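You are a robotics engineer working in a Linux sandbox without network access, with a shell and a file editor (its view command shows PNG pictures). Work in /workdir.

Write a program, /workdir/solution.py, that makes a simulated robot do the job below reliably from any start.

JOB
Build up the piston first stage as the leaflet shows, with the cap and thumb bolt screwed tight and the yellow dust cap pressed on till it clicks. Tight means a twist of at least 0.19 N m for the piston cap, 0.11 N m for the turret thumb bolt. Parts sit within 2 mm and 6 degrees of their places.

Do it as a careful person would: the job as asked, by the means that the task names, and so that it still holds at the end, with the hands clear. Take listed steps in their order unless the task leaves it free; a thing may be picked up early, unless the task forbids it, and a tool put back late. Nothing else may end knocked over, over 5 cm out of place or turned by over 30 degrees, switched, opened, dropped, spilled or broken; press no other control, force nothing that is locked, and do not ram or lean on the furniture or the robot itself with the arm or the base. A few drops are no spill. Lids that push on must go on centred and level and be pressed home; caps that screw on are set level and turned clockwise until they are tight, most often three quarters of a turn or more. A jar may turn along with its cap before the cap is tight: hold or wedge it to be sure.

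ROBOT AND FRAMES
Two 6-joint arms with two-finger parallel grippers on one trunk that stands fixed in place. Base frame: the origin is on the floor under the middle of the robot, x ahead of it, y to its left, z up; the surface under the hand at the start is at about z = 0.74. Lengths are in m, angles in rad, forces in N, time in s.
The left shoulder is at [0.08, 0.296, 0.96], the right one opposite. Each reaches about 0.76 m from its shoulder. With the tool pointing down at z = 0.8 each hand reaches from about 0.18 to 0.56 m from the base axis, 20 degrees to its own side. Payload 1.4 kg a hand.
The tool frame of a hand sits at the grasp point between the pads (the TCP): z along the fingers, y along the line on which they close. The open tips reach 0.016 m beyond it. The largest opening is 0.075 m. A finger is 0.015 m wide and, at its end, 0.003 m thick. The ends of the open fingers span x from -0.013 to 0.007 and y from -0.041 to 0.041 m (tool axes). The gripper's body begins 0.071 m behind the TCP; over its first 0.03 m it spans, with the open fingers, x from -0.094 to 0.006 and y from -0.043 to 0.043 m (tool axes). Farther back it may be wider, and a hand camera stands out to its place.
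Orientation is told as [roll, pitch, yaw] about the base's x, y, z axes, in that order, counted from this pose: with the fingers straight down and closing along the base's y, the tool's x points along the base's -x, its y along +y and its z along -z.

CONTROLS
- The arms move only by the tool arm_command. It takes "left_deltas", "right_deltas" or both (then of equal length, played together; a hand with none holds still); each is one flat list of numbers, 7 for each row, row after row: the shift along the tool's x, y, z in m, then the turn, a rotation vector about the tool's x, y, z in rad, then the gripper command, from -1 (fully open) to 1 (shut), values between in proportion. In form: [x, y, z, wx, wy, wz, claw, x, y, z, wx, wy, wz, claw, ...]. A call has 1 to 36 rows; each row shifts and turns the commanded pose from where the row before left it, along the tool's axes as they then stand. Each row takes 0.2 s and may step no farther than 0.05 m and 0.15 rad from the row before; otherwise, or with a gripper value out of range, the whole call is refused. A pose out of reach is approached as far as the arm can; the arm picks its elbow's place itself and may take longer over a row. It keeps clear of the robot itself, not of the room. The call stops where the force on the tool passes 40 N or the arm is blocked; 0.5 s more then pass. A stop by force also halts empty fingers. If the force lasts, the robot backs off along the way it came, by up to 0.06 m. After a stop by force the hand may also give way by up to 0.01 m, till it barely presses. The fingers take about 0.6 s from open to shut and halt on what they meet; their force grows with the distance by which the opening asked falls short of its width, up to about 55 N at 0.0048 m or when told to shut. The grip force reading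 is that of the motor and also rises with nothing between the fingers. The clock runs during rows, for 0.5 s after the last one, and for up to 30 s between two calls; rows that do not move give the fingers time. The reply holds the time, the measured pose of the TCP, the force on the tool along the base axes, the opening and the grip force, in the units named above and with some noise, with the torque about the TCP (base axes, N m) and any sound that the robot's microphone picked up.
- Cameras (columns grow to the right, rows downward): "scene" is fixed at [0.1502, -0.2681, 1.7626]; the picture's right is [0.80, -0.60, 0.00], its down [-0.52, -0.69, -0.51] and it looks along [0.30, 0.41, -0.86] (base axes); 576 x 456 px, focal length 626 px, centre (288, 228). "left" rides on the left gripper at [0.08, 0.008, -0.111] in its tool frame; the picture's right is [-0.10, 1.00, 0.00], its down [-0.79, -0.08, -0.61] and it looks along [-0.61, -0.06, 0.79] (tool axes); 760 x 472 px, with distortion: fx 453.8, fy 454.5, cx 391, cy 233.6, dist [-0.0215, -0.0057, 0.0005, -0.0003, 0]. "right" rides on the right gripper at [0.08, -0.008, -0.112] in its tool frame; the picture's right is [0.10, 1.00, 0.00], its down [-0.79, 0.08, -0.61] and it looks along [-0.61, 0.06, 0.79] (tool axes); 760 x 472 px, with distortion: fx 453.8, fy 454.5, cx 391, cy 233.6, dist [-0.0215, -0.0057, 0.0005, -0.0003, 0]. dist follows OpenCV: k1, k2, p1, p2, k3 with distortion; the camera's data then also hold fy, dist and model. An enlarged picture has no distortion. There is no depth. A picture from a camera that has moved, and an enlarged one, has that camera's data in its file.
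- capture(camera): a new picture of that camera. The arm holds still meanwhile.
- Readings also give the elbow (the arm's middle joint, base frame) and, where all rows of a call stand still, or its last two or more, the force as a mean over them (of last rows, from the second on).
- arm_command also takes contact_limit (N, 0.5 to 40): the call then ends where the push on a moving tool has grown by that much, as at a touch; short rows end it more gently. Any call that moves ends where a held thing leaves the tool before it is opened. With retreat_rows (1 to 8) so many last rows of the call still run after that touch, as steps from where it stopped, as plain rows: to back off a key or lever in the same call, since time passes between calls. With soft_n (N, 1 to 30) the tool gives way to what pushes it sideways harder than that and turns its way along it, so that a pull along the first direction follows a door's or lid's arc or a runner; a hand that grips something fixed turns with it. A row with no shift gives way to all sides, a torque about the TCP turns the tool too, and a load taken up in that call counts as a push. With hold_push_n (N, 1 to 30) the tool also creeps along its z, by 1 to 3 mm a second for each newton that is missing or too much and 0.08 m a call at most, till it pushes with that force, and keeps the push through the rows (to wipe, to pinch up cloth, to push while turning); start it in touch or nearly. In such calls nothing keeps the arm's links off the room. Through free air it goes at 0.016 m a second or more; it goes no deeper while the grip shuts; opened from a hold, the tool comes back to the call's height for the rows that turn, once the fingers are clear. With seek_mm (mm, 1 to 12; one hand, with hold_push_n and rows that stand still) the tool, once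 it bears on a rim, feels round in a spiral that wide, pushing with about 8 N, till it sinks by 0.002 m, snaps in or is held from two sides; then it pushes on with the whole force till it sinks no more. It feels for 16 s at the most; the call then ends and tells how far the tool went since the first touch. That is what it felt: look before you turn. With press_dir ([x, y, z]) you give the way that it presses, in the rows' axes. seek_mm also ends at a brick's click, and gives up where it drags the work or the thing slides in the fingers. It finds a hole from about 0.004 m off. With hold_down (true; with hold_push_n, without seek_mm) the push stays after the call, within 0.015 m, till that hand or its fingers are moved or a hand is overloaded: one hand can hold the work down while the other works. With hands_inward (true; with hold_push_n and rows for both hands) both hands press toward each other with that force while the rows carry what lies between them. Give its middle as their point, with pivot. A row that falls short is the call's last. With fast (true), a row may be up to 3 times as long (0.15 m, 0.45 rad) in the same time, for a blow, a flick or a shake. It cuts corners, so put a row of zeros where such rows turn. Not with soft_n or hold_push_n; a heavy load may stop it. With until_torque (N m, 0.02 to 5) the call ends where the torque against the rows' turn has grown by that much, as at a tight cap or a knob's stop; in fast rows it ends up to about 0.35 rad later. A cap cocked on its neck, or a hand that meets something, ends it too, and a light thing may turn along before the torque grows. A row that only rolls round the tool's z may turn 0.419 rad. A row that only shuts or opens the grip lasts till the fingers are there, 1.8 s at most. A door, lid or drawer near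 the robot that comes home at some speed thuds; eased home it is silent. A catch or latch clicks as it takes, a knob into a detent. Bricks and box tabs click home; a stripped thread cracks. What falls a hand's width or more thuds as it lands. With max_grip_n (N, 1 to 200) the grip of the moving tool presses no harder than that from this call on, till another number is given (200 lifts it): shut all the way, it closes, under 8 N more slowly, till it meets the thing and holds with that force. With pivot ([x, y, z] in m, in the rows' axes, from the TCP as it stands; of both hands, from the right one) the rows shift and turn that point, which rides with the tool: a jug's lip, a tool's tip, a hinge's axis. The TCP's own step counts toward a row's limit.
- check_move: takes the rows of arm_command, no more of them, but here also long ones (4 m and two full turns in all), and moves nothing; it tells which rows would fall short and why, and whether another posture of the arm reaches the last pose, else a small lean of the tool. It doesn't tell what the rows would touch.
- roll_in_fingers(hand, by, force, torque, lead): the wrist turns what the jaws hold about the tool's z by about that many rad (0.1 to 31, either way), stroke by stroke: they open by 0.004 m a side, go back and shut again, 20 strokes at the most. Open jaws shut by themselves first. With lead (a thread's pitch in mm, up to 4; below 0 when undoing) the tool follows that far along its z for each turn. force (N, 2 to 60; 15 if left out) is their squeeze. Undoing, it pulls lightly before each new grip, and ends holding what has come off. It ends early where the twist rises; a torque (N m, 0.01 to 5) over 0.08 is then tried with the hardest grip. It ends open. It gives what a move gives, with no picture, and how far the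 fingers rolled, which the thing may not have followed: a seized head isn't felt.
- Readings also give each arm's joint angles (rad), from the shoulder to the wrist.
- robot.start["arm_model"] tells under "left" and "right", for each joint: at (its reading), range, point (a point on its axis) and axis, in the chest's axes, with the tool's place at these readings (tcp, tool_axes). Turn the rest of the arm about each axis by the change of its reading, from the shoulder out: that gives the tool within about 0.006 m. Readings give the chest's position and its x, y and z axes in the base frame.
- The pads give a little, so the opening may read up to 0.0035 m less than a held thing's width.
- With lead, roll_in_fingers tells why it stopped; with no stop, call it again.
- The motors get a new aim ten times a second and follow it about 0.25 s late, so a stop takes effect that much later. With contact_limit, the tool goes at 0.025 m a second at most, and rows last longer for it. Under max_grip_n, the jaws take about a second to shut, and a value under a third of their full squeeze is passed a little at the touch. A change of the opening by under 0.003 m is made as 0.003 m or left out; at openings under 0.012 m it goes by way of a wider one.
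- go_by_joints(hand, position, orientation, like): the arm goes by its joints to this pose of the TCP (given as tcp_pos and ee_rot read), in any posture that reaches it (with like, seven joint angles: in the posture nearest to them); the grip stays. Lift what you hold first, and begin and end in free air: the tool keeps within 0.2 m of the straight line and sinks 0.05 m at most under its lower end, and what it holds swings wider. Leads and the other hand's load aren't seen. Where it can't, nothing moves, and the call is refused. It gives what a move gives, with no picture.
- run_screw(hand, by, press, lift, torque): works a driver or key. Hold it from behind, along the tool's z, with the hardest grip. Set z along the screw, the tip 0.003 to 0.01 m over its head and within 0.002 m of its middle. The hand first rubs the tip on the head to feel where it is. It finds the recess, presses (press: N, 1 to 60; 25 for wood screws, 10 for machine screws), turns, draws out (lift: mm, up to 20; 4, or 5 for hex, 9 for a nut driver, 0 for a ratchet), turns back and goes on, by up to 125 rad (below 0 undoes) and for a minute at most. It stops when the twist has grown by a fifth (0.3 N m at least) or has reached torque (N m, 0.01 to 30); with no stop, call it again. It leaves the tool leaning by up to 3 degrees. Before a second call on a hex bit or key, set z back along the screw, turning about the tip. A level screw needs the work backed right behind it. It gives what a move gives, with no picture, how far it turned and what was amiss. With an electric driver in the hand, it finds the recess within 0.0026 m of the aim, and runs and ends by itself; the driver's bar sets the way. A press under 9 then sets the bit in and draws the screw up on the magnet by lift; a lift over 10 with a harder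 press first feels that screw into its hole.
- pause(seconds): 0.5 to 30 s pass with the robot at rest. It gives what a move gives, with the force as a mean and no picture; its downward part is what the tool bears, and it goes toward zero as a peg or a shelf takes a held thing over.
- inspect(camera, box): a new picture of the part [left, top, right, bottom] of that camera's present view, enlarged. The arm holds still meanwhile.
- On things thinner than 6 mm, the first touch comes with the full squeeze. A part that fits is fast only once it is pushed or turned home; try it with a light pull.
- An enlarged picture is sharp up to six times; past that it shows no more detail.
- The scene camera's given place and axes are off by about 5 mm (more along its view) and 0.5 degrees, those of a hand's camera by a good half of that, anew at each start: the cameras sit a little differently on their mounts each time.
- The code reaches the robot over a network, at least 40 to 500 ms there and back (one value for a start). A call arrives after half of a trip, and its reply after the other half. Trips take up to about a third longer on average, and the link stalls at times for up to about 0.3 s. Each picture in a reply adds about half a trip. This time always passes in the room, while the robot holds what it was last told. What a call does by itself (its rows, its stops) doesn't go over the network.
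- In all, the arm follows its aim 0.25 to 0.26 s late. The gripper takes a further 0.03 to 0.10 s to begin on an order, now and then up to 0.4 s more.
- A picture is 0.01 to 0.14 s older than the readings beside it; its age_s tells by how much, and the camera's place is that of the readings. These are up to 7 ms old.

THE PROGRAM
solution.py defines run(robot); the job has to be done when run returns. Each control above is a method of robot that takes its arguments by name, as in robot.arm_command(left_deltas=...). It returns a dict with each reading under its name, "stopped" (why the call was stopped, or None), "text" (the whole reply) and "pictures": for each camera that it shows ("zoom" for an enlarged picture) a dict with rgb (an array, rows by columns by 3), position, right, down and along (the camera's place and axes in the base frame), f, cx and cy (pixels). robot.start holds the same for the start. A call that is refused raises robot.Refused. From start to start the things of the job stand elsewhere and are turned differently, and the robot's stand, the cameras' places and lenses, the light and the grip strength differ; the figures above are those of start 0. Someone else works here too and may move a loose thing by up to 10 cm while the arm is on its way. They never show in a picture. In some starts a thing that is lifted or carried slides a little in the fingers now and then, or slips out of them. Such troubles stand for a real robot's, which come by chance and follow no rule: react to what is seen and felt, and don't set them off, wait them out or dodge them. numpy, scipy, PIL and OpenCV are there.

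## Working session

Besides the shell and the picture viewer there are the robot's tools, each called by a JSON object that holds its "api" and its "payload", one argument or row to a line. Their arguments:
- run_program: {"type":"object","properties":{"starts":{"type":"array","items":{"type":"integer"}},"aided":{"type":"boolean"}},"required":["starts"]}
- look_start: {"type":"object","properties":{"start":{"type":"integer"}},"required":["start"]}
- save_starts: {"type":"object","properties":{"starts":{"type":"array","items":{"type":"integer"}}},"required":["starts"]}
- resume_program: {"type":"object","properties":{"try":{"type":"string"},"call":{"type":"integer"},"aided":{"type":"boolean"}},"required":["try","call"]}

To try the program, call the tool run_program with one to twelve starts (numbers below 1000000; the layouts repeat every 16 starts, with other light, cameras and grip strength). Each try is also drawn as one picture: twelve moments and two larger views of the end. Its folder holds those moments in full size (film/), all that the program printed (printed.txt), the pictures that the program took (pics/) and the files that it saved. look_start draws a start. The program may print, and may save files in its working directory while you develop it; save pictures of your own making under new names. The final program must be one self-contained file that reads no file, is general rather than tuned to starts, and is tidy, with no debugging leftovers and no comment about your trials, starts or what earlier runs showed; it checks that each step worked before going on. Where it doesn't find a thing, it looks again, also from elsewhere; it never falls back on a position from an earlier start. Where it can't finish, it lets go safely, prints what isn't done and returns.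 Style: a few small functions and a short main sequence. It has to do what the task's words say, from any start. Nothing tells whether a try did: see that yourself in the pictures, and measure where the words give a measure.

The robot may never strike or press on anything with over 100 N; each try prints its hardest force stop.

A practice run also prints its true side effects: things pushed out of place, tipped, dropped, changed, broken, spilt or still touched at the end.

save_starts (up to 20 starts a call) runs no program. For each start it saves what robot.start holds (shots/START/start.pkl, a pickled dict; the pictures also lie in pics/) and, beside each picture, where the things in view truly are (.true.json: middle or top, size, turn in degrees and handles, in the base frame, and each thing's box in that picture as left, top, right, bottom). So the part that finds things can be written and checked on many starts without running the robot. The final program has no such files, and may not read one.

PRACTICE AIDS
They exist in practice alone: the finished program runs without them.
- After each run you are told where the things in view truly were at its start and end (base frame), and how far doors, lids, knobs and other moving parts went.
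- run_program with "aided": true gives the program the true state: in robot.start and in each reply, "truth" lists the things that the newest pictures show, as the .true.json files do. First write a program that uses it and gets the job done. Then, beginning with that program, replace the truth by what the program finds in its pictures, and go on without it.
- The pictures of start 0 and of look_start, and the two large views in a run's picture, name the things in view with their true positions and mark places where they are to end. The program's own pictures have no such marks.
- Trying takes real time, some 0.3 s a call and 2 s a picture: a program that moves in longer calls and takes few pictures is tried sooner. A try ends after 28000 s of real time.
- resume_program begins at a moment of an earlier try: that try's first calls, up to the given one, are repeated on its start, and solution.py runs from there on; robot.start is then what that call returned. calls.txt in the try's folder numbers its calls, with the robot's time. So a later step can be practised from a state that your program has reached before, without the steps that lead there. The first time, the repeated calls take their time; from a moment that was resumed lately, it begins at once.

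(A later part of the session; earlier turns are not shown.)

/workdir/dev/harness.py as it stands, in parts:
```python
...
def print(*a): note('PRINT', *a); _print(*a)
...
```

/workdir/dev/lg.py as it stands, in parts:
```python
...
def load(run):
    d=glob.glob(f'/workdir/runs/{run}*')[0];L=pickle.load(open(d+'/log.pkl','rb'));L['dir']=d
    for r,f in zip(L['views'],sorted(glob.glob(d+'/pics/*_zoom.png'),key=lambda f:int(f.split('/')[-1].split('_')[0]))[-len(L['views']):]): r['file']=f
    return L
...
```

{"api": "run_program", "payload": {
  "starts": [48,49,50,51,52,53,54,55,56,58,60,62],
  "aided": true
}}

```text
start 48: the program ran to its end; ended at 1241 s after 716 calls; force stops 0; side effects: none; picture: runs/020_start48/film.png
truly, at the start (base frame, m): valve seat middle [0.357, 0.113, 0.748], turned 148.0 degrees; spring shim middle [0.435, 0.26, 0.761], turned -90.0 degrees; main spring middle [0.624, 0.32, 0.765], turned 59.0 degrees; piston middle [0.446, 0.173, 0.773], turned 70.0 degrees; swivel washer middle [0.43, -0.055, 0.761], turned -90.0 degrees; port turret middle [0.39, 0.049, 0.762], turned -77.0 degrees; piston cap middle [0.45, 0.341, 0.772], turned 9.0 degrees; turret thumb bolt middle [0.633, 0.242, 0.763], turned -47.0 degrees; inlet dust cap middle [0.61, -0.133, 0.761], turned 71.0 degrees; first stage body middle [0.53, 0.07, 0.794], turned -90.0 degrees; first stage job board middle [0.505, 0.07, 0.755], turned -90.0 degrees; red hose middle [0.652, -0.473, 0.744]; blue hose middle [0.652, -0.355, 0.744]
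truly, at the end (base frame, m): valve seat middle [0.53, 0.07, 0.817], turned 120.0 degrees; spring shim middle [0.53, 0.069, 0.83], turned -165.0 degrees; main spring middle [0.53, 0.07, 0.846], turned 28.0 degrees; piston middle [0.53, 0.07, 0.847], turned 103.0 degrees; swivel washer middle [0.53, 0.069, 0.877], turned -75.0 degrees; port turret middle [0.53, 0.07, 0.89], turned -119.0 degrees; piston cap middle [0.53, 0.07, 0.86], turned 147.0 degrees; turret thumb bolt middle [0.53, 0.07, 0.902], turned -75.0 degrees; inlet dust cap middle [0.481, 0.07, 0.802], turned 90.0 degrees

start 49: the program ran to its end; ended at 1615 s after 804 calls; force stops 0; side effects: none; picture: runs/020_start49/film.png
truly, at the start (base frame, m): valve seat middle [0.373, 0.092, 0.759], turned -151.0 degrees; spring shim middle [0.285, 0.11, 0.761], turned -90.0 degrees; main spring middle [0.305, 0.046, 0.765], turned -167.0 degrees; piston middle [0.223, -0.199, 0.773], turned -169.0 degrees; swivel washer middle [0.28, -0.205, 0.761], turned -90.0 degrees; port turret middle [0.471, -0.305, 0.762], turned 177.0 degrees; piston cap middle [0.217, 0.06, 0.772], turned 124.0 degrees; turret thumb bolt middle [0.45, -0.353, 0.763], turned 100.0 degrees; inlet dust cap middle [0.255, -0.095, 0.761], turned -47.0 degrees; first stage body middle [0.38, -0.08, 0.794], turned -90.0 degrees; first stage job board middle [0.355, -0.08, 0.755], turned -90.0 degrees; first stage leaflet middle [0.632, -0.097, 0.873], turned -94.0 degrees
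truly, at the end (base frame, m): valve seat middle [0.38, -0.08, 0.817], turned 178.0 degrees; spring shim middle [0.38, -0.08, 0.83], turned -121.0 degrees; main spring middle [0.379, -0.08, 0.846], turned -164.0 degrees; piston middle [0.379, -0.08, 0.847], turned -139.0 degrees; swivel washer middle [0.38, -0.08, 0.877], turned -105.0 degrees; port turret middle [0.38, -0.08, 0.89], turned -90.0 degrees; piston cap middle [0.38, -0.08, 0.86], turned -62.0 degrees; turret thumb bolt middle [0.38, -0.08, 0.902], turned 135.0 degrees; inlet dust cap middle [0.255, -0.095, 0.761], turned -47.0 degrees; first stage body middle [0.38, -0.08, 0.794], turned -91.0 degrees; first stage job board middle [0.355, -0.08, 0.755], turned -90.0 degrees; first stage leaflet middle [0.632, -0.097, 0.873], turned -94.0 degrees
trying again: the cap lies at another angle
EXC RuntimeError('too long')
                     ^^^^^^^^^^^^^^^^^^^^^^^^^^^^^^
RuntimeError: too long

start 50: the program ran to its end; ended at 1212 s after 600 calls; force stops 0; side effects: none; picture: runs/020_start50/film.png
truly, at the start (base frame, m): valve seat middle [0.539, 0.128, 0.759], turned 127.0 degrees; spring shim middle [0.335, 0.16, 0.761], turned -90.0 degrees; main spring middle [0.31, -0.056, 0.765], turned -171.0 degrees; piston middle [0.356, 0.338, 0.762], turned 124.0 degrees; swivel washer middle [0.33, -0.155, 0.761], turned -90.0 degrees; port turret middle [0.368, -0.274, 0.762], turned 174.0 degrees; piston cap middle [0.4, 0.198, 0.772], turned 25.0 degrees; turret thumb bolt middle [0.426, -0.211, 0.763], turned -106.0 degrees; inlet dust cap middle [0.482, -0.15, 0.761], turned -59.0 degrees; first stage body middle [0.43, -0.03, 0.794], turned -90.0 degrees; first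 stage job board middle [0.405, -0.03, 0.755], turned -90.0 degrees; first stage leaflet middle [0.673, 0.021, 0.873], turned -89.0 degrees
truly, at the end (base frame, m): valve seat middle [0.43, -0.03, 0.817], turned 149.0 degrees; spring shim middle [0.43, -0.03, 0.83], turned 74.0 degrees; main spring middle [0.43, -0.029, 0.846], turned -151.0 degrees; piston middle [0.43, -0.03, 0.847], turned 28.0 degrees; swivel washer middle [0.33, -0.155, 0.761], turned -90.0 degrees; port turret middle [0.368, -0.274, 0.762], turned 173.0 degrees; piston cap middle [0.43, -0.03, 0.86], turned 146.0 degrees; turret thumb bolt middle [0.426, -0.211, 0.763], turned -106.0 degrees; inlet dust cap middle [0.482, -0.15, 0.761], turned -59.0 degrees; first stage body middle [0.43, -0.03, 0.794], turned -91.0 degrees; first stage job board middle [0.405, -0.03, 0.755], turned -90.0 degrees; blue hose middle [0.552, -0.455, 0.744]; red hose middle [0.552, -0.573, 0.744]
trying again: the piston lies at another angle
trying again: stopped in row 5 (left hand): the held thing left the tool; the commanded pose is now the measured one
the cap is not screwed home; not done: cap, washer, turret, bolt, dust

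start 51: the program ran to its end; ended at 1780 s after 880 calls; force stops 0; side effects: none; picture: runs/020_start51/film.png
truly, at the start (base frame, m): valve seat middle [0.642, 0.141, 0.759], turned -149.0 degrees; spring shim middle [0.435, 0.21, 0.761], turned -90.0 degrees; main spring middle [0.336, 0.091, 0.753], turned -84.0 degrees; piston middle [0.417, 0.089, 0.773], turned -7.0 degrees; swivel washer middle [0.43, -0.105, 0.761], turned -90.0 degrees; port turret middle [0.417, -0.24, 0.762], turned -36.0 degrees; piston cap middle [0.622, 0.048, 0.772], turned 178.0 degrees; turret thumb bolt middle [0.505, 0.208, 0.763], turned 110.0 degrees; inlet dust cap middle [0.418, -0.059, 0.761], turned -82.0 degrees; first stage body middle [0.53, 0.02, 0.794], turned -90.0 degrees; first stage job board middle [0.505, 0.02, 0.755], turned -90.0 degrees
truly, at the end (base frame, m): valve seat middle [0.532, 0.02, 0.817], turned -166.0 degrees; spring shim middle [0.532, 0.02, 0.83], turned -165.0 degrees; main spring middle [0.531, 0.02, 0.846], turned -90.0 degrees; piston middle [0.532, 0.02, 0.847], turned -44.0 degrees; swivel washer middle [0.532, 0.02, 0.877], turned -134.0 degrees; port turret middle [0.532, 0.021, 0.89], turned -74.0 degrees; piston cap middle [0.532, 0.02, 0.86], turned 120.0 degrees; turret thumb bolt middle [0.532, 0.02, 0.905], turned 3.0 degrees; inlet dust cap middle [0.419, -0.059, 0.761], turned -82.0 degrees
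trying again: the spring lies at another angle
trying again: stopped in row 5 (right hand): the held thing left the tool; the commanded pose is now the measured one
trying again: the spring has slipped out
trying again: the spring lies at another angle
trying again: the cap is not where it was
trying again: stopped in row 5 (right hand): the held thing left the tool; the commanded pose is now the measured one
trying again: the turret has slipped out
trying again: stopped in row 8 (right hand): the held thing left the tool; the commanded pose is now the measured one
trying again: the turret has slipped out
the bolt is not screwed home; not done: bolt, dust

start 52: the program ran to its end; ended at 1519 s after 786 calls; force stops 0; side effects: none; picture: runs/020_start52/film.png
truly, at the start (base frame, m): valve seat middle [0.312, 0.2, 0.759], turned -54.0 degrees; spring shim middle [0.335, 0.16, 0.761], turned -90.0 degrees; main spring middle [0.36, 0.116, 0.765], turned -84.0 degrees; piston middle [0.498, 0.211, 0.773], turned -179.0 degrees; swivel washer middle [0.33, -0.155, 0.761], turned -90.0 degrees; port turret middle [0.255, -0.063, 0.758], turned -105.0 degrees; piston cap middle [0.296, 0.02, 0.772], turned 78.0 degrees; turret thumb bolt middle [0.534, 0.157, 0.763], turned -74.0 degrees; inlet dust cap middle [0.269, -0.238, 0.761], turned -158.0 degrees; first stage body middle [0.43, -0.03, 0.794], turned -90.0 degrees; first stage job board middle [0.405, -0.03, 0.755], turned -90.0 degrees; first stage leaflet middle [0.692, -0.107, 0.873], turned -96.0 degrees
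truly, at the end (base frame, m): valve seat middle [0.43, -0.031, 0.817], turned -150.0 degrees; spring shim middle [0.431, -0.03, 0.83], turned -46.0 degrees; main spring middle [0.431, -0.03, 0.846], turned -106.0 degrees; piston middle [0.43, -0.03, 0.847], turned 150.0 degrees; swivel washer middle [0.431, -0.031, 0.877], turned -150.0 degrees; port turret middle [0.43, -0.031, 0.89], turned -174.0 degrees; piston cap middle [0.43, -0.03, 0.86], turned 105.0 degrees; turret thumb bolt middle [0.43, -0.03, 0.902], turned -77.0 degrees; inlet dust cap middle [0.269, -0.238, 0.761], turned -158.0 degrees; first stage body middle [0.43, -0.03, 0.794], turned -91.0 degrees; first stage job board middle [0.405, -0.03, 0.755], turned -90.0 degrees; first stage leaflet middle [0.692, -0.107, 0.873], turned -96.0 degrees
trying again: the turret lies at another angle
trying again: the bolt lies at another angle
trying again: the bolt lies at another angle
EXC RuntimeError('too long')
                     ^^^^^^^^^^^^^^^^^^^^^^^^^^^^^^
RuntimeError: too long

start 53: the program ran to its end; ended at 667 s after 388 calls; force stops 0; side effects: fs shim is still touched; picture: runs/020_start53/film.png
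truly, at the start (base frame, m): valve seat middle [0.406, 0.307, 0.759], turned -8.0 degrees; spring shim middle [0.335, 0.26, 0.761], turned -90.0 degrees; main spring middle [0.344, 0.159, 0.765], turned 100.0 degrees; piston middle [0.268, 0.326, 0.773], turned 89.0 degrees; swivel washer middle [0.33, -0.055, 0.761], turned -90.0 degrees; port turret middle [0.305, 0.026, 0.762], turned 32.0 degrees; piston cap middle [0.265, 0.165, 0.772], turned 79.0 degrees; turret thumb bolt middle [0.294, -0.194, 0.763], turned 54.0 degrees; inlet dust cap middle [0.485, -0.118, 0.761], turned -43.0 degrees; first stage body middle [0.43, 0.07, 0.794], turned -90.0 degrees; first stage job board middle [0.405, 0.07, 0.755], turned -90.0 degrees; first stage leaflet middle [0.688, 0.145, 0.873], turned -91.0 degrees
truly, at the end (base frame, m): valve seat middle [0.43, 0.07, 0.817], turned -39.0 degrees; spring shim middle [0.431, 0.058, 0.842], turned -100.0 degrees; main spring middle [0.344, 0.159, 0.765], turned 100.0 degrees; piston middle [0.268, 0.326, 0.773], turned 89.0 degrees; swivel washer middle [0.33, -0.055, 0.761], turned -90.0 degrees; port turret middle [0.305, 0.026, 0.762], turned 32.0 degrees; piston cap middle [0.497, 0.26, 0.772], turned 1.0 degrees; turret thumb bolt middle [0.294, -0.194, 0.763], turned 54.0 degrees; inlet dust cap middle [0.485, -0.118, 0.761], turned -43.0 degrees; first stage body middle [0.43, 0.07, 0.794], turned -90.0 degrees; first stage job board middle [0.405, 0.07, 0.755], turned -90.0 degrees; first stage leaflet middle [0.688, 0.145, 0.873], turned -91.0 degrees; blue hose middle [0.552, -0.355, 0.744]; red hose middle [0.552, -0.473, 0.744]; green hose middle [0.552, -0.591, 0.744]
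trying again: the cap lies at another angle
trying again: the shim is not seen in the fingers
trying again: no free way for the left arm
trying again: no free way for the left arm
trying again: no free way for the left arm
trying again: no free way for the left arm
trying again: no free way for the left arm
trying again: no free way for the left arm
trying again: no free way for the left arm
trying again: no free way for the left arm
trying again: no free way for the left arm
could not put the shim in its place; not done: shim, spring, piston, cap, washer, turret, bolt, dust

start 54: the program ran to its end; ended at 1196 s after 639 calls; force stops 0; side effects: none; picture: runs/020_start54/film.png
truly, at the start (base frame, m): valve seat middle [0.588, 0.026, 0.759], turned -100.0 degrees; spring shim middle [0.385, 0.16, 0.761], turned -90.0 degrees; main spring middle [0.285, 0.194, 0.753], turned -89.0 degrees; piston middle [0.417, 0.217, 0.773], turned -104.0 degrees; swivel washer middle [0.38, -0.155, 0.761], turned -90.0 degrees; port turret middle [0.563, -0.154, 0.762], turned -86.0 degrees; piston cap middle [0.579, 0.167, 0.772], turned -2.0 degrees; turret thumb bolt middle [0.327, -0.258, 0.763], turned 104.0 degrees; inlet dust cap middle [0.351, -0.056, 0.761], turned 34.0 degrees; first stage body middle [0.48, -0.03, 0.794], turned -90.0 degrees; first stage job board middle [0.455, -0.03, 0.755], turned -90.0 degrees; first stage leaflet middle [0.71, -0.03, 0.873], turned -90.0 degrees
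truly, at the end (base frame, m): valve seat middle [0.479, -0.031, 0.817], turned -122.0 degrees; spring shim middle [0.479, -0.031, 0.83], turned -167.0 degrees; main spring middle [0.479, -0.031, 0.846], turned 147.0 degrees; piston middle [0.479, -0.031, 0.847], turned 166.0 degrees; swivel washer middle [0.479, -0.031, 0.877], turned -135.0 degrees; port turret middle [0.479, -0.031, 0.89], turned -45.0 degrees; piston cap middle [0.479, -0.031, 0.86], turned -85.0 degrees; turret thumb bolt middle [0.479, -0.031, 0.902], turned 42.0 degrees; inlet dust cap middle [0.351, -0.056, 0.761], turned 34.0 degrees; first stage body middle [0.479, -0.031, 0.794], turned -92.0 degrees; first stage job board middle [0.455, -0.03, 0.755], turned -90.0 degrees; first stage leaflet middle [0.71, -0.03, 0.873], turned -90.0 degrees
trying again: the spring lies at another angle
EXC RuntimeError('too long')
                     ^^^^^^^^^^^^^^^^^^^^^^^^^^^^^^
RuntimeError: too long

start 55: the program ran to its end; ended at 1282 s after 655 calls; force stops 0; side effects: none; picture: runs/020_start55/film.png
truly, at the start (base frame, m): valve seat middle [0.487, 0.225, 0.748], turned 144.0 degrees; spring shim middle [0.335, 0.11, 0.761], turned -90.0 degrees; main spring middle [0.524, 0.07, 0.765], turned 10.0 degrees; piston middle [0.53, 0.183, 0.773], turned -156.0 degrees; swivel washer middle [0.33, -0.205, 0.761], turned -90.0 degrees; port turret middle [0.343, -0.117, 0.762], turned 23.0 degrees; piston cap middle [0.329, -0.002, 0.772], turned 28.0 degrees; turret thumb bolt middle [0.379, -0.303, 0.763], turned -117.0 degrees; inlet dust cap middle [0.527, -0.004, 0.761], turned -144.0 degrees; first stage body middle [0.43, -0.08, 0.794], turned -90.0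 degrees; first stage job board middle [0.405, -0.08, 0.755], turned -90.0 degrees; first stage leaflet middle [0.695, -0.035, 0.873], turned -95.0 degrees
truly, at the end (base frame, m): spring shim middle [0.43, -0.08, 0.83], turned -120.0 degrees; main spring middle [0.431, -0.08, 0.846], turned -49.0 degrees; piston middle [0.431, -0.08, 0.847], turned 162.0 degrees; swivel washer middle [0.43, -0.08, 0.877], turned -16.0 degrees; port turret middle [0.43, -0.08, 0.89], turned 88.0 degrees; piston cap middle [0.43, -0.08, 0.86], turned 107.0 degrees; turret thumb bolt middle [0.43, -0.08, 0.902], turned -30.0 degrees; inlet dust cap middle [0.527, -0.004, 0.761], turned -144.0 degrees; first stage body middle [0.43, -0.08, 0.794], turned -90.0 degrees; first stage job board middle [0.405, -0.08, 0.755], turned -90.0 degrees; first stage leaflet middle [0.695, -0.035, 0.873], turned -95.0 degrees
trying again: the spring is not where it was
trying again: the spring is not where it was
EXC RuntimeError('too long')
                     ^^^^^^^^^^^^^^^^^^^^^^^^^^^^^^
RuntimeError: too long

start 56: the program ran to its end; ended at 1626 s after 818 calls; force stops 0; side effects: none; picture: runs/020_start56/film.png
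truly, at the start (base frame, m): valve seat middle [0.386, 0.109, 0.759], turned -123.0 degrees; spring shim middle [0.335, 0.11, 0.761], turned -90.0 degrees; main spring middle [0.524, 0.077, 0.765], turned -179.0 degrees; piston middle [0.513, 0.136, 0.773], turned 155.0 degrees; swivel washer middle [0.33, -0.205, 0.761], turned -90.0 degrees; port turret middle [0.291, -0.025, 0.762], turned 155.0 degrees; piston cap middle [0.341, 0.244, 0.761], turned 86.0 degrees; turret thumb bolt middle [0.28, -0.327, 0.763], turned -71.0 degrees; inlet dust cap middle [0.36, 0.023, 0.761], turned -22.0 degrees; first stage body middle [0.43, -0.08, 0.794], turned -90.0 degrees; first stage job board middle [0.405, -0.08, 0.755], turned -90.0 degrees; first stage leaflet middle [0.681, -0.07, 0.873], turned -88.0 degrees
truly, at the end (base frame, m): valve seat middle [0.43, -0.08, 0.817], turned -151.0 degrees; spring shim middle [0.43, -0.08, 0.83], turned 61.0 degrees; main spring middle [0.43, -0.08, 0.846], turned -166.0 degrees; piston middle [0.43, -0.08, 0.847], turned 134.0 degrees; swivel washer middle [0.43, -0.08, 0.877], turned -89.0 degrees; port turret middle [0.43, -0.08, 0.89], turned 77.0 degrees; piston cap middle [0.43, -0.08, 0.86], turned 27.0 degrees; turret thumb bolt middle [0.43, -0.08, 0.902], turned -82.0 degrees; inlet dust cap middle [0.36, 0.023, 0.761], turned -22.0 degrees; blue hose middle [0.553, -0.505, 0.744]; first stage body middle [0.43, -0.08, 0.794], turned -91.0 degrees; first stage job board middle [0.405, -0.08, 0.755], turned -90.0 degrees
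trying again: the cap lies at another angle
trying again: the bolt lies at another angle
trying again: the fingers missed the bolt
trying again: the bolt is not where it was
trying again: the bolt lies at another angle
the bolt is not screwed home; not done: bolt, dust

start 58: the program ran to its end; ended at 1163 s after 632 calls; force stops 0; side effects: none; picture: runs/020_start58/film.png
truly, at the start (base frame, m): spring shim middle [0.285, 0.11, 0.761], turned -90.0 degrees; main spring middle [0.317, 0.036, 0.765], turned -71.0 degrees; piston middle [0.269, -0.059, 0.773], turned 23.0 degrees; swivel washer middle [0.28, -0.205, 0.761], turned -90.0 degrees; port turret middle [0.245, -0.292, 0.762], turned -17.0 degrees; piston cap middle [0.277, 0.196, 0.772], turned -40.0 degrees; turret thumb bolt middle [0.413, -0.203, 0.763], turned -77.0 degrees; inlet dust cap middle [0.413, -0.266, 0.761], turned -102.0 degrees; first stage body middle [0.38, -0.08, 0.794], turned -90.0 degrees; first stage job board middle [0.355, -0.08, 0.755], turned -90.0 degrees; first stage leaflet middle [0.628, -0.136, 0.873], turned -95.0 degrees; blue hose middle [0.502, -0.505, 0.744]
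truly, at the end (base frame, m): spring shim middle [0.38, -0.08, 0.83], turned 44.0 degrees; main spring middle [0.38, -0.08, 0.846], turned -77.0 degrees; piston middle [0.38, -0.08, 0.847], turned 161.0 degrees; swivel washer middle [0.38, -0.08, 0.877], turned -166.0 degrees; port turret middle [0.381, -0.08, 0.89], turned 121.0 degrees; piston cap middle [0.38, -0.08, 0.86], turned 75.0 degrees; turret thumb bolt middle [0.38, -0.08, 0.902], turned -91.0 degrees; inlet dust cap middle [0.33, -0.295, 0.766], turned 179.0 degrees; first stage body middle [0.38, -0.08, 0.794], turned -90.0 degrees; first stage job board middle [0.355, -0.08, 0.755], turned -90.0 degrees; blue hose middle [0.502, -0.505, 0.744]; blue hose plug middle [0.607, -0.473, 0.747], turned -90.0 degrees; first stage leaflet middle [0.628, -0.136, 0.873], turned -95.0 degrees; blue hose plug middle [0.607, -0.537, 0.747], turned -90.0 degrees; red hose middle [0.502, -0.623, 0.744]; red hose plug middle [0.607, -0.591, 0.747], turned -90.0 degrees
trying again: the cap lies at another angle
trying again: the seat is not where it was
trying again: the seat is not where it was
trying again: the fingers missed the seat
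trying again: the piston lies at another angle
EXC RuntimeError('too long')
                     ^^^^^^^^^^^^^^^^^^^^^^^^^^^^^^
RuntimeError: too long

start 60: the program ran to its end; ended at 1854 s after 763 calls; force stops 0; side effects: none; picture: runs/020_start60/film.png
truly, at the start (base frame, m): valve seat middle [0.324, -0.301, 0.759], turned -111.0 degrees; spring shim middle [0.285, 0.11, 0.761], turned -90.0 degrees; main spring middle [0.264, 0.002, 0.765], turned 62.0 degrees; piston middle [0.469, 0.172, 0.773], turned 75.0 degrees; swivel washer middle [0.28, -0.205, 0.761], turned -90.0 degrees; port turret middle [0.266, -0.37, 0.758], turned 93.0 degrees; piston cap middle [0.426, 0.104, 0.772], turned 44.0 degrees; turret thumb bolt middle [0.477, -0.295, 0.763], turned -90.0 degrees; inlet dust cap middle [0.243, -0.11, 0.761], turned 133.0 degrees; first stage body middle [0.38, -0.08, 0.794], turned -90.0 degrees; first stage job board middle [0.355, -0.08, 0.755], turned -90.0 degrees; first stage leaflet middle [0.639, -0.134, 0.873], turned -87.0 degrees; blue hose middle [0.502, -0.505, 0.744]; blue hose plug middle [0.607, -0.473, 0.747], turned -90.0 degrees
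truly, at the end (base frame, m): spring shim middle [0.379, -0.08, 0.83], turned -121.0 degrees; main spring middle [0.379, -0.08, 0.846], turned 73.0 degrees; piston middle [0.379, -0.08, 0.847], turned 12.0 degrees; swivel washer middle [0.379, -0.08, 0.877], turned -61.0 degrees; port turret middle [0.379, -0.08, 0.89], turned -180.0 degrees; piston cap middle [0.379, -0.08, 0.86], turned -163.0 degrees; turret thumb bolt middle [0.379, -0.08, 0.902], turned 14.0 degrees; inlet dust cap middle [0.242, -0.11, 0.761], turned 133.0 degrees; first stage body middle [0.379, -0.08, 0.794], turned -91.0 degrees; first stage job board middle [0.355, -0.08, 0.755], turned -90.0 degrees; first stage leaflet middle [0.639, -0.134, 0.873], turned -87.0 degrees
trying again: no free way for the left arm
trying again: no free way for the left arm
trying again: no free way for the left arm
trying again: no free way for the left arm
trying again: no free way for the left arm
trying again: the right arm fell short
trying again: the turret lies at another angle
EXC RuntimeError('too long')
                     ^^^^^^^^^^^^^^^^^^^^^^^^^^^^^^
RuntimeError: too long

start 62: the program ran to its end; ended at 959 s after 548 calls; force stops 0; side effects: none; picture: runs/020_start62/film.png
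truly, at the start (base frame, m): valve seat middle [0.232, 0.023, 0.759], turned -43.0 degrees; spring shim middle [0.285, 0.11, 0.761], turned -90.0 degrees; main spring middle [0.341, 0.05, 0.765], turned -142.0 degrees; piston middle [0.444, -0.275, 0.773], turned 17.0 degrees; swivel washer middle [0.28, -0.205, 0.761], turned -90.0 degrees; port turret middle [0.24, -0.049, 0.762], turned 162.0 degrees; piston cap middle [0.458, 0.034, 0.772], turned -143.0 degrees; turret thumb bolt middle [0.474, 0.101, 0.763], turned 157.0 degrees; inlet dust cap middle [0.203, -0.195, 0.756], turned -79.0 degrees; first stage body middle [0.38, -0.08, 0.794], turned -90.0 degrees; first stage job board middle [0.355, -0.08, 0.755], turned -90.0 degrees; first stage leaflet middle [0.629, -0.077, 0.873], turned -88.0 degrees; blue hose middle [0.502, -0.505, 0.744]; blue hose plug middle [0.607, -0.473, 0.747], turned -90.0 degrees
truly, at the end (base frame, m): spring shim middle [0.38, -0.08, 0.83], turned -121.0 degrees; main spring middle [0.38, -0.08, 0.846], turned -121.0 degrees; piston middle [0.38, -0.08, 0.847], turned 40.0 degrees; swivel washer middle [0.28, -0.205, 0.761], turned -90.0 degrees; port turret middle [0.24, -0.049, 0.762], turned 162.0 degrees; piston cap middle [0.38, -0.08, 0.86], turned 45.0 degrees; turret thumb bolt middle [0.474, 0.101, 0.763], turned 157.0 degrees; inlet dust cap middle [0.202, -0.194, 0.755], turned -77.0 degrees; blue hose middle [0.502, -0.505, 0.744]; red hose middle [0.502, -0.623, 0.744]; first stage body middle [0.38, -0.08, 0.794], turned -91.0 degrees
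the cap is not screwed home; not done: cap, washer, turret, bolt, dust
```

```bash
cd /workdir; for s in 48 49 50 51 52 53 54 55 56 58 60 62; do echo -n "$s: "; grep -h "CHECKPOINT\|real " runs/020_start$s/log.txt | sed 's/CHECKPOINT//' | tr '\n' ' ' | sed 's/\[[0-9]* //g; s/\] */:/g' | cut -c1-200; echo; done; grep "stroke\|sight\|seen_at_place cap\|seen_at_place bolt" runs/020_start48/log.txt | cut -c1-170 | sed 's/np.float64//g'
```

```text
48: 71s:setup 159s:seat 219s:shim 274s:spring 317s:piston 668s:cap 718s:washer 776s:turret 1135s:bolt 1236s:dust 1241s:real 5981.01 cpu 94.68 

49: 78s:setup 185s:seat 266s:shim 316s:spring 453s:piston 1035s:cap 1089s:washer 1150s:turret 1615s:bolt 1615s:real 8881.49 cpu 110.42 

50: 74s:setup 126s:seat 202s:shim 246s:spring 394s:piston 1212s:real 6590.41 cpu 72.58 

51: 71s:setup 172s:seat 224s:shim 344s:spring 416s:piston 727s:cap 777s:washer 948s:turret 1780s:real 8525.42 cpu 102.75 

52: 69s:setup 160s:seat 218s:shim 301s:spring 351s:piston 788s:cap 832s:washer 889s:turret 1519s:bolt 1519s:real 8471.84 cpu 103.33 

53: 111s:setup 318s:seat 667s:real 2511.98 cpu 74.81 

54: 86s:setup 173s:seat 226s:shim 290s:spring 349s:piston 633s:cap 690s:washer 752s:turret 1196s:bolt 1196s:real 5961.23 cpu 110.65 

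55: 91s:setup 140s:seat 190s:shim 311s:spring 387s:piston 704s:cap 768s:washer 818s:turret 1282s:bolt 1282s:real 6496.93 cpu 83.97 

56: 64s:setup 152s:seat 204s:shim 254s:spring 318s:piston 584s:cap 633s:washer 680s:turret 1626s:real 8675.67 cpu 113.44 

58: 70s:setup 271s:seat 325s:shim 370s:spring 478s:piston 723s:cap 771s:washer 825s:turret 1121s:bolt 1163s:real 5637.47 cpu 112.78 

60: 90s:setup 142s:seat 195s:shim 248s:spring 319s:piston 599s:cap 672s:washer 751s:turret 1854s:bolt 1854s:real 11174.52 cpu 92.94 

62: 70s:setup 120s:seat 157s:shim 218s:spring 282s:piston 959s:real 5886.17 cpu 61.60 

[317 418s] seen_at_place cap left 72.28 sc 0.53 true [ 0.  0. 72.]
[321 427s] sight 0.56 [ 0.25 -0.89 -0.58] yaws [-90.0] [148.0] [-47.0]
[323 429s] sight 0.58 [-1.63 -2.91  1.08] yaws [-90.0] [148.0] [-47.0]
[332 449s] stroke cap 26 0.26 105 of 105  [(0.08, 0.0424, 22.2), (0.08, 0.0424, 21.8)]
[336 461s] stroke cap 26 0.26 105 of 105  [(0.02, 0.0409, 21.2), (0.06, 0.0409, 21.7)]
[340 472s] stroke cap 26 0.26 105 of 105  [(-0.11, 0.0422, 21.7), (0.1, 0.0422, 26.6)]
[344 483s] stroke cap 26 0.26 105 of 105  [(-0.02, 0.0409, 21.1), (0.11, 0.0409, 21.3)]
[348 495s] stroke cap 26 0.26 105 of 105  [(-0.04, 0.0422, 21.3), (0.09, 0.0422, 21.6)]
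[352 506s] stroke cap 26 0.26 105 of 105  [(-0.01, 0.0409, 21.8), (0.08, 0.0409, 22.2)]
[356 516s] stroke cap 26 0.26 105 of 105  [(0.07, 0.0422, 21.5), (0.1, 0.0422, 27.1)]
[360 527s] stroke cap 26 0.26 105 of 105  [(0.0, 0.0409, 22.6), (0.09, 0.0409, 22.8)]
[364 538s] stroke cap 26 0.26 105 of 105  [(0.01, 0.0422, 22.0), (0.11, 0.0422, 21.7)]
[368 548s] stroke cap 26 0.26 105 of 105  [(-0.02, 0.0409, 27.0), (0.12, 0.0409, 26.4)]
[372 560s] stroke cap 26 0.26 105 of 105  [(0.03, 0.0422, 21.8), (0.06, 0.0422, 21.7)]
[376 571s] stroke cap 26 0.26 105 of 105  [(-0.08, 0.0409, 21.8), (0.11, 0.0409, 21.9)]
[380 583s] stroke cap 26 0.26 105 of 105  [(-0.01, 0.0422, 26.6), (0.02, 0.042, 26.6)]
[384 595s] stroke cap 26 0.26 105 of 105  [(0.0, 0.0409, 27.2), (0.11, 0.0382, 23.8)]
[388 601s] stroke cap 26 0.26 18 of 105 row 5 (left hand): the torque grew by the amount  [(-0.02, 0.0422, 22.3), (0.01, 0.041, 22.4)]
[392 605s] stroke cap 43 0.33 -0 of 33 row 3 (left hand): the torque grew by the amount  [(0.01, 0.0418, 42.0), (0.07, 0.0418, 41.4)]
[396 616s] stroke cap 43 0.33 33 of 33  [(0.02, 0.042, 42.9), (0.7, 0.042, 42.8)]
[400 623s] stroke cap 26 0.26 35 of 105 row 7 (left hand): the held thing left the tool;  [(0.05, 0.042, 26.3), (0.11, 0.0255, 0.4)]
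[404 627s] stroke cap 43 0.33 -0 of 33 row 3 (left hand): the torque grew by the amount  [(0.0, 0.0416, 41.6), (-0.22, 0.0416, 42.4)]
[408 640s] stroke cap 43 0.33 32 of 33  [(0.05, 0.042, 41.3), (0.59, 0.0422, 41.6)]
[412 651s] stroke cap 26 0.26 74 of 105 row 12 (left hand): the held thing left the tool; [(0.02, 0.0422, 22.2), (-0.03, 0.0139, 24.6)]
[416 655s] stroke cap 43 0.33 0 of 33 row 3 (left hand): the torque grew by the amount  [(0.02, 0.0418, 43.2), (-0.19, 0.042, 44.0)]
[420 660s] stroke cap 43 0.33 -1 of 33 row 3 (left hand): the torque grew by the amount  [(0.0, 0.0412, 41.8), (-0.06, 0.0412, 41.7)]
[426 668s] seen_at_place cap left 68.20 sc 0.53 true [ 0.  0. 68.]
[537 834s] seen_at_place bolt left 144.37 sc 0.73 true [  0.    0.  144.5]
[541 844s] sight 0.57 [ 0.55  0.51 -0.47] yaws [-90.0] [148.0] [-75.0]
[543 846s] sight 0.58 [-0.43 -0.19  0.8 ] yaws [-90.0] [148.0] [-75.0]
[548 859s] stroke bolt 18 0.18 105 of 105  [(-0.02, 0.0249, 15.1), (0.07, 0.0249, 14.7)]
[552 870s] stroke bolt 18 0.18 105 of 105  [(-0.09, 0.0249, 16.1), (0.08, 0.0249, 16.2)]
[556 880s] stroke bolt 18 0.18 105 of 105  [(0.0, 0.0251, 15.9), (0.09, 0.0251, 15.9)]
[560 892s] stroke bolt 18 0.18 105 of 105  [(-0.03, 0.0247, 15.7), (0.08, 0.0247, 15.3)]
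[564 904s] stroke bolt 18 0.18 105 of 105  [(-0.04, 0.0249, 16.5), (0.09, 0.0249, 16.9)]
[568 916s] stroke bolt 18 0.18 105 of 105  [(-0.03, 0.0251, 16.1), (0.05, 0.0251, 16.5)]
[572 928s] stroke bolt 18 0.18 105 of 105  [(-0.02, 0.0247, 15.2), (0.05, 0.0247, 15.4)]
[576 940s] stroke bolt 18 0.18 105 of 105  [(0.01, 0.0249, 16.3), (0.05, 0.0249, 16.4)]
[580 951s] stroke bolt 18 0.18 105 of 105  [(0.0, 0.0249, 16.3), (0.09, 0.0249, 15.9)]
[584 962s] stroke bolt 18 0.18 105 of 105  [(-0.02, 0.0247, 15.7), (0.07, 0.0247, 15.0)]
[588 973s] stroke bolt 18 0.18 105 of 105  [(-0.03, 0.0251, 16.3), (0.03, 0.0251, 16.5)]
[592 985s] stroke bolt 18 0.18 105 of 105  [(0.0, 0.0249, 17.1), (0.06, 0.0249, 16.0)]
[596 997s] stroke bolt 18 0.18 105 of 105  [(-0.02, 0.0247, 15.7), (0.05, 0.0247, 15.0)]
[600 1008s] stroke bolt 18 0.18 104 of 105  [(0.0, 0.0251, 15.9), (0.05, 0.0251, 16.2)]
[604 1020s] stroke bolt 18 0.18 104 of 105  [(-0.01, 0.0249, 15.8), (0.08, 0.0249, 16.4)]
[608 1031s] stroke bolt 18 0.18 104 of 105  [(-0.05, 0.0249, 15.4), (0.07, 0.0249, 15.5)]
[612 1043s] stroke bolt 18 0.18 105 of 105  [(0.0, 0.0251, 16.5), (0.02, 0.0251, 16.6)]
[616 1054s] stroke bolt 18 0.18 105 of 105  [(-0.04, 0.0247, 14.9), (0.04, 0.0247, 15.6)]
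[620 1066s] stroke bolt 18 0.18 105 of 105  [(-0.01, 0.0249, 16.2), (0.05, 0.0249, 16.1)]
[624 1078s] stroke bolt 18 0.18 105 of 105  [(0.03, 0.0251, 16.6), (0.06, 0.0251, 16.2)]
[628 1089s] stroke bolt 18 0.18 76 of 105 row 13 (left hand): the torque grew by the amount [(0.01, 0.0247, 15.0), (-0.04, 0.0249, 15.9)]
[632 1095s] stroke bolt 35 0.25 3 of 33 row 7 (left hand): the torque grew by the amount  [(0.0, 0.0249, 33.3), (-0.14, 0.0245, 31.5)]
[636 1100s] stroke bolt 35 0.25 -0 of 33 row 4 (left hand): the torque grew by the amount  [(0.01, 0.0247, 32.8), (-0.16, 0.0247, 33.1)]
[639 1102s] seen_at_place bolt left 138.22 sc 0.63 true [  0.    0.  138.5]
[646 1115s] stroke bolt 200 0.33 21 of 22  [(0.06, 0.0243, 55.3), (0.41, 0.0243, 54.4)]
[647 1115s] sight 0.49 [ 0.75  0.83 -0.43] yaws [-90.0] [148.0] [-75.0]
[651 1124s] stroke bolt 200 0.42 21 of 22  [(0.02, 0.0243, 54.9), (0.39, 0.0243, 54.8)]
[652 1124s] sight 0.48 [0.25 0.19 0.4 ] yaws [-90.0] [147.0] [-75.0]
[656 1133s] stroke bolt 200 0.52 21 of 22  [(-0.01, 0.0245, 54.8), (0.47, 0.0243, 55.2)]
[657 1133s] sight 0.47 [0.37 0.18 0.02] yaws [-90.0] [147.0] [-76.0]
[701 1209s] sight 0.58 [ 0.87 -1.28  2.44] yaws [-90.0] [147.0] [-75.0]
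[706 1217s] sight 0.58 [ 2.38 -2.67  0.42] yaws [-90.0] [147.0] [-75.0]
[711 1225s] sight 0.59 [ 0.92 -1.26  0.82] yaws [-90.0] [147.0] [-75.0]
```

```bash
cd /workdir; cat > dev/st.py <<'E'
import sys,re
for s in sys.argv[2:]:
    out=[]
    for l in open(f'/workdir/runs/{sys.argv[1]}_start{s}/log.txt'):
        m=re.match(r'\[(\d+) (\d+)s\] stroke (\w+) (\d+) ([\d.]+) (-?\d+) of (\d+) (row \d+)?(.*)\[\((.*)\), \((.*)\)\]',l)
        if m:
            a=[float(x) for x in m[11].split(',')];k='T' if 'torque' in m[9] else 'L' if 'left the' in m[9] else 'B' if m[8] else ''
            out.append(('s' if int(m[4])>30 else '')+m[6]+k+':%d'%round(a[0]*100)+('g%d'%(a[1]*1000) if abs(a[1]-(.0415 if m[3]=='cap' else .0249))>.0015 else ''))
        elif 'seen_at_place cap' in l or 'seen_at_place bolt' in l: out.append('\n  <'+re.sub(r'\s+',' ',l.split('seen_at_place ')[1].strip())+'>')
    print(s,' '.join(out))
E
python3 dev/st.py 020 49 50 51 52 54 55 56 58 60 62
```

```text
49 
  <cap left 72.10 sc 0.56 true [ 0. 0. 72.]> 165:7 165:9 165:8 165:9 165:7 165:9 165:7 165:6 130T:-21 s16T:-2 s34:9 110L:5g9 s33:6g39 76L:-3g0 s18T:4 s34:9 123L:1g0 s33:7g39 86T:-3 s33:5 93L:3g16 s16T:0 s33:36 104L:3g16 s33:6 19T:5 s33:52 134L:-1g0 s33:7g39 59L:0g11 s16T:-8 s33:49 17T:1 s34:47 139L:1g0 s17T:-4 s34:9 71L:-1g0 s1T:-10 s17T:-4 
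  <cap left 67.83 sc 0.68 true [ 0. 0. 68.]> 
  <bolt left 144.26 sc 0.58 true [ 0. 0. 144.5]> 119:5 120:7 120:4 120:10 119:6 120:6 120:7 120:3 120:8 120:6 120:6 120:5 120:6 120:3 120:2 120:7 120:5 120:18 120:13 119:13 119:12 120:19 40T:-9 s14T:-7 s32:22 120:18 s-0T:-9 s32:18 119:17 s17T:-7 s10T:-10 
  <bolt left 138.30 sc 0.55 true [ 0. 0. 138.5]>
50 
  <cap left 72.56 sc 0.58 true [-0. 0. 72.]> 165:4 21T:-4 s33:9 165:8 165:8 165:7 165:6 165:6 165:6 165:9 165:7 81L:2g0 s33:4 92L:0g3 s33:9 62L:0g0 s33:54 108L:3g6 s33:7g39 61L:0g7 s34:5 61L:1g6 s34:2 55L:-3g5 s34:50 110L:-1g0 s34:5 80L:5g8 s34:49 64L:4g0 s33:52 99L:-3g0 s34:6 74L:7g0 s33:51 114L:-1g0 s33:29 78L:-4g0 s33:43 65L:-1g0 s34:56 104L:4g7 s33:48 64L:2g11 s33:30 71L:1g0 s34:55 104L:3g0 s33:37 67L:0g13 s33:36 64L:1g0 s33:56 91L:-2g0 s33:53 64L:-5g7 s33:30 73L:-4g0 s33:56 104L:5g14 
  <cap right 68.60 sc 0.47 true [-0. 0. 68.]>
51 
  <cap left 71.90 sc 0.56 true [ 0. 0. 72.]> 121:7 120:8 121:6 120:5 120:11 120:5 120:7 120:6 120:6 120:7 120:5 114T:-2 s-1T:-25 s-0T:-16 
  <cap left 68.10 sc 0.55 true [ 0. 0. 68.]> 
  <bolt left 144.15 sc 0.59 true [ 0. 0. 144.5]> 120:5 120:0 120:8 120:6 120:7 120:8 120:2 120:3 120:3 120:9 120:3 120:6 120:2 121L:1g11 s37:5g0 122:2g0 122:5g0 122:3g0 121:1g0 121:1g0 122:1g0 121:-3g0 122:1g0 s37:5g0 121:2g0 s37:3g0 121:3g0 s37:6g0 121:2g0 s37:5g0 121:1g0 s37:0g0 121:0g0 s37:4g0 121:0g0 s37:1g0 121:2g0 s37:3g0 121:0g0 s36:2g0 121:7g0 s37:5g0 121:4g0 s36:5g0 121:2g0 s37:6g0 121:3g0 s36:6g0 121:2g0 s37:7g0 121:5g0 s37:4g0 121:2g0 s37:2g0 121:5g0 s37:3g0 122:3g0 s37:2g0 121:2g0 s37:1g0 
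  <bolt left 140.95 sc 0.78 true [ 1. 0. 141.5]>
52 
  <cap left 72.13 sc 0.57 true [-0. 0. 72.]> 165:9 164:10 165:8 165:5 164:6 13T:1 s33:6 16T:-1 s33:1 165:8 17T:1 s33:10 164:8 150T:-3 s34:-23g39 64L:0g0 s-0T:6 s33:51 65L:-1g10 s33:47 -0T:7 s33:20g39 59L:2g0 s33:53 3T:-2 s33:52 15T:-15 s1T:15 s35:-19g39 1T:-2 s0T:-6 s0T:-1 
  <cap left 68.17 sc 0.53 true [-0. 0. 68.]> 
  <bolt left 144.00 sc 0.66 true [ -0. 0. 144.5]> 135:5 135:3 135:5g23 135:6 135:7 135:3 135:-1 135:9 135:6 135:1 135:8 135:2 135:7 135:3 135:5 134:12 57L:5g0 s32L:2g0 s12T:7 s14L:0g0 s32:20 66T:-13 s15L:0g0 s17T:-4 s11L:-5g0 s13L:0g0 s33:8 86L:5g0 s12L:1g0 s32:13 91L:-3g0 s12L:6g0 s13L:6g0 s13T:0 s10L:-2g0 s32:16 87L:3g0 s13L:2g0 s32:11 136L:3g0 s15L:2g7 s12L:2g0 s6T:5 s17T:-8 
  <bolt left 138.40 sc 0.55 true [ -0. 0. 138.5]>
54 
  <cap left 72.06 sc 0.59 true [-0. 0. 72.]> 135:3 135:5 135:7 135:4 135:8 135:3 135:8 135:11 135:9 135:-1 85T:2 s33:34g39 71L:1g10 s3T:-6 s0T:2 
  <cap left 67.95 sc 0.50 true [-0. 0. 68.]> 
  <bolt left 144.33 sc 0.61 true [ -0. 0. 144.5]> 120:9 120:10 120:3 120:4 120:5 120:-1 120:9 120:7 120:5 120:8 120:6 120:4 120:4 120:6 120:8 120:5 120:4 120:22 62L:0g0 s13T:4 s33:27 121L:1g12 s0T:21 s13T:13 
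  <bolt left 138.35 sc 0.62 true [ -0. 0. 138.5]> s22:117 s16L:-2g0 s21:68
55 
  <cap left 72.13 sc 0.56 true [-0. 0. 72.]> 150:5 150:1 1T:1 s32:5 150:7 150:4 149:8 8T:-2 s32:10 149:4 149:5 149:9 149:27 1T:-12 s8T:-19 s10T:-6 
  <cap left 67.75 sc 0.64 true [-0. 0. 68.]> 
  <bolt left 144.18 sc 0.55 true [ -0. 0. 144.5]> 120:4 120:5 120:6 120:8 120:4 119:5 120:5 120:5 119:5 119:7 120:5 120:5 120:7 120:5 120:3 120:4 119:1 119:19 119:24 119:27 119:27 119:27 67T:-7 s3T:8 s33:71 120:27 s0T:8 s33:71 120:26 s0T:3 s0T:4 
  <bolt left 138.31 sc 0.54 true [ -0. 0. 138.5]>
56 
  <cap left 72.10 sc 0.54 true [-0. 0. 72.]> 165:5 161T:-3 s32:4 164:13 164:6 164:7 164:5 164:2 164:9 76T:-12 s1T:-6 s3T:-3 
  <cap right 68.43 sc 0.48 true [-0. 0. 68.]> 
  <bolt left 144.18 sc 0.72 true [ -0. 0. 144.5]> 120:4 120:7 120:6 120:6 120:6 120:3 120:5 120:1 120:8 120:7 120:4 120:7 120:9 120:6 120:7 120:5 120:6 120:21 116L:-3g0 s1T:-1 s33:46 120:29 119:27 119:25 120:24 s33:45 121L:0g6 s33:46 120:27 s5T:-12 s33:51 120:31 s33:47 120:23 s33:50 120:30 s33:51 120:30 s33:45 120:29 s33:43 120:23 s33:50 120:26 s33:44 120:23 s34:42 120:24 s33:43 120:26 s33:41 120:29 s33:53 120:23 s33:45 120:21 s33:46 120:24 s33:49 109L:4g0 
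  <bolt left 138.13 sc 0.64 true [ -0. 0. 138.5]>
58 
  <cap left 72.00 sc 0.63 true [ 0. 0. 72.]> 165:6 164:7 165:7 165:9 165:4 165:8 165:8 165:5 121T:2 s34:72 143L:4g22 s-0T:-5 s-0T:-10 
  <cap left 67.93 sc 0.68 true [ 0. 0. 68.]> 
  <bolt left 144.11 sc 0.65 true [ 0. 0. 144.5]> 165:10 165:8 165:5 165:8 165:7 165:8 165:5 165:7 165:5 165:2 165:3 165:5 165:12 137L:-2g0 s1T:-3 s0T:-2 
  <bolt left 138.25 sc 0.66 true [ 0. 0. 138.5]>
60 
  <cap left 72.10 sc 0.54 true [ 0. 0. 72.]> 165:6 165:4 165:8 165:4 164:7 165:9 165:5 165:10 111T:-19 s1T:-9 s3T:-17 
  <cap left 68.18 sc 0.55 true [ 0. 0. 68.]> 
  <bolt left 144.04 sc 0.65 true [ 0. 0. 144.5]> 165:6 165:5 165:5 164:0 165:0 165:7 165:4 164:3 165:4 164:4 164:5 164:4 164:7 147L:4g0 s33:31 79L:4g0 s33:40 156L:-3g0 s32:35 88L:7g0 s30T:-3 s34:39 161L:-3g0 s33:42 164:24 s33:42 159L:2g0 s8T:-6 s33:37 136L:-1g0 s32:39 164:20 s32:36 110L:0g0 s33:34 164:17 s33:38 164:20 s33:32 164:21 s33:38 164:19 s33:39 164:21 s33:34 164:18 s32:39 164:21 s33:36 163:17 s32:39 164:22 s32:35 163:15 s32:36 164:19 s32:38 164:15 s9T:-1 s7T:-5 
  <bolt left 138.28 sc 0.62 true [ -1. 0. 138.5]> s21:42 s6T:-3 s22:38
62 
  <cap left 72.21 sc 0.55 true [ 0. 0. 72.]> 165:4 165:7 165:0 165:6 165:7 165:7 165:9 165:12 113T:-15 s2T:-2 s33:73 5T:-4 s-1T:5 s34:69 70L:0g22 s-0T:9 s33L:0g0 s33:75 1T:13 s31L:0g0 s0T:4 s33:81 65L:0g0 s-0T:4 s33:79 103L:5g0 s-0T:-5 s32L:-3g0 s-0T:2 s33:72 60L:-3g0 s-1T:2 s34:75 130L:-2g0 s-1T:-6 s33:65 1T:10 s34:-32g39 165:35 s33:64 36T:-6 s-0T:-6 s34:-13g37 3T:9 s33:5 104L:2g0 s-1T:-2 s33:57 0T:10 s0T:-10 s33:64 4T:2 s-0T:-3 s33:62 75L:-1g9 s-0T:-2 s33:67 0T:9 s33:67 109L:-1g0 
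  <cap left 67.89 sc 0.64 true [ 0. 0. 68.]>
```

```bash
cd /workdir; cat > dev/tm.py <<'E'
import sys,pickle,re,numpy as np,collections
for s in sys.argv[2:]:
    L=pickle.load(open(f'/workdir/runs/{sys.argv[1]}_start{s}/log.pkl','rb'));C=L['calls']
    marks=[(int(l[1:].split()[0]),l.split()[-1]) for l in L['notes'] if 'CHECKPOINT' in l]+[(len(C),'end')]
    t=[0]
    for c in C: t.append(c['reply'].get('time_s',t[-1]))
    n0=0;out=[]
    for n,name in marks:
        if n>n0: out.append('%s %.0f/%.1f'%(name,t[n]-t[n0],sum(c['real'] for c in C[n0:n])/max(t[n]-t[n0],1)))
        n0=n
    rows=sum(len(v)//7 for c in C for k,v in c['kw'].items() if 'deltas' in k);cmd=[c for c in C if c['name']=='arm_command'];ins=[c for c in C if c['name']=='inspect']
    print(s,*out,'| rows',rows,'cmds',len(cmd),'pics',len(ins),'real/pic %.1f'%np.mean([c['real'] for c in ins]))
E
python3 dev/tm.py 020 48 49 54 58 62; sed -n '/CHECKPOINT seat/,/CHECKPOINT spring/p' runs/020_start48/log.txt | cut -c1-175
```

```text
48 setup 71/3.0 seat 88/2.6 shim 60/3.2 spring 55/2.7 piston 43/3.2 cap 351/6.4 washer 50/4.1 turret 58/3.8 bolt 359/5.7 dust 100/2.6 end 5/1.3 | rows 3733 cmds 491 pics 223 real/pic 2.1
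49 setup 78/3.1 seat 107/2.5 shim 81/3.7 spring 50/3.6 piston 136/7.9 cap 583/6.7 washer 54/2.8 turret 60/2.0 bolt 465/5.4 | rows 4818 cmds 568 pics 234 real/pic 2.3
54 setup 86/3.0 seat 87/2.4 shim 53/3.2 spring 64/2.5 piston 58/4.0 cap 284/6.0 washer 58/4.1 turret 62/3.5 bolt 444/6.0 | rows 3326 cmds 418 pics 219 real/pic 2.6
58 setup 70/3.1 seat 201/2.3 shim 54/3.2 spring 45/3.9 piston 108/5.3 cap 245/6.5 washer 48/3.9 turret 54/4.2 bolt 296/6.0 end 42/2.7 | rows 3607 cmds 399 pics 231 real/pic 2.0
62 setup 70/3.1 seat 50/2.9 shim 37/3.0 spring 61/2.6 piston 64/3.9 end 678/7.3 | rows 3433 cmds 383 pics 163 real/pic 1.9
[158 159s] CHECKPOINT seat
[158 159s] plan shim left lean -23 w 29 cost 0.48 None
[162 169s]   recognise shim 0.45 [-97. 192.   9.] [ 0. -0.  1.] err [-2.3  1.6 -0.5]
[163 173s]   settle 1 [-1.22  0.41 -1.84]
[164 173s]   recognise shim 0.53 [-98. 189.   9.] [ 0. -0.  1.] err [-2.7 -0.7 -0.9]
[167 179s]   settle 3 [-0.48 -0.17  1.25]
[168 180s]   creep [ -0.    -0.   -15.25] went [  0.35  -0.09 -16.88]
[170 184s] pick gap 27.40 of 29.10
[174 192s] watch xyz [  3.15  -0.58 105.28] tilt [-0.87  0.21] load [ 0.28 -0.02 11.31] 16 sc [0.25 0.45] err [ 0.1  0.4 -0.2]
[179 202s]   settle 5 [ 0.04 -0.74 -1.43]
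[181 202s] watch xyz [ 0.4  -0.8  88.36] tilt [-0.23  0.21] load [ 0.14 -0.05 11.59] 16 sc [0.5] err [ 0.4  0.2 -0.1]
[185 210s]   settle 4 [-0.52  0.33 -0.35]
[187 210s] watch xyz [-0.68  0.72 86.03] tilt [-0.04 -0.07] load [ 1.12 -0.03 13.59] 16 sc [0.16 0.5 ] err [ 0.3 -0.3 -0.5]
[188 213s]   settle 1 [-0.39  0.21  0.59]
[190 213s] watch xyz [-0.25  0.27 89.83] tilt [-0.12 -0.07] load [ 1.12 -0.02 13.58] 16 sc [0.53] err [-0.3  0.3  0.3]
[191 215s]   creep [-0.   -0.   -8.83] went [ 0.7  -0.9  -7.87]
[193 215s] watch xyz [ 0.1  -0.45 81.76] tilt [ 0.09 -0.34] load [ 1.28 -0.09 13.53] 16 sc [0.5] err [ 0.1 -0.5  0.3]
[196 219s] seen_at_place shim left 78.09 sc 0.53 true [ 0.   0.  77.5]
[196 219s] CHECKPOINT shim
[196 219s] plan spring left lean -30 w 27 cost 0.30 None
[200 227s]   recognise spring 0.37 [ 92. 253.  12.] [ 0. -0.  1.] err [-2.1  2.7 -1.6]
[201 230s]   settle 1 [-0.42 -1.45 -0.48]
[202 230s]   recognise spring 0.40 [ 92. 249.  13.] [ 0. -0.  1.] err [-2.5 -0.5 -0.7]
[205 236s]   settle 3 [ 0.85 -0.33  2.06]
[206 238s]   creep [ -0.    -0.   -16.06] went [ -2.25  -0.41 -19.  ]
[208 241s] pick gap 26.80 of 27.00
[212 249s] watch xyz [ -2.67  -2.79 100.43] tilt [0.92 0.11] load [ 7.58 -0.02 21.43] -16 sc [0.18 0.46] err [-0.4  0.2 -0.6]
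[216 258s]   settle 4 [ 0.2   0.22 -0.22]
[218 258s] watch xyz [ 0.69  0.88 89.27] tilt [ 0.07 -0.28] load [ 7.4  -0.04 21.49] -16 sc [0.45] err [-0.3 -0.2  0.3]
[222 266s]   settle 4 [-0.28 -0.04  1.19]
[224 266s] watch xyz [-0.35 -0.11 89.89] tilt [ 0.08 -0.08] load [ 7.29 -0.04 21.46] -16 sc [0.4  0.4  0.38 0.36 0.28 0.3 ] err [-0.3 -0.1 -0.1]
[225 270s]   creep [-0.   -0.   -9.39] went [-0.03 -0.09 -9.53]
[227 270s] watch xyz [-0.03 -0.57 80.66] tilt [ 0.04 -0.1 ] load [ 7.54 -0.03 21.52] -16 sc [0.45] err [-0.   0.4 -0.3]
[230 274s] seen_at_place spring left 80.98 sc 0.58 true [ 0. -1. 81.]
[230 274s] CHECKPOINT spring
```

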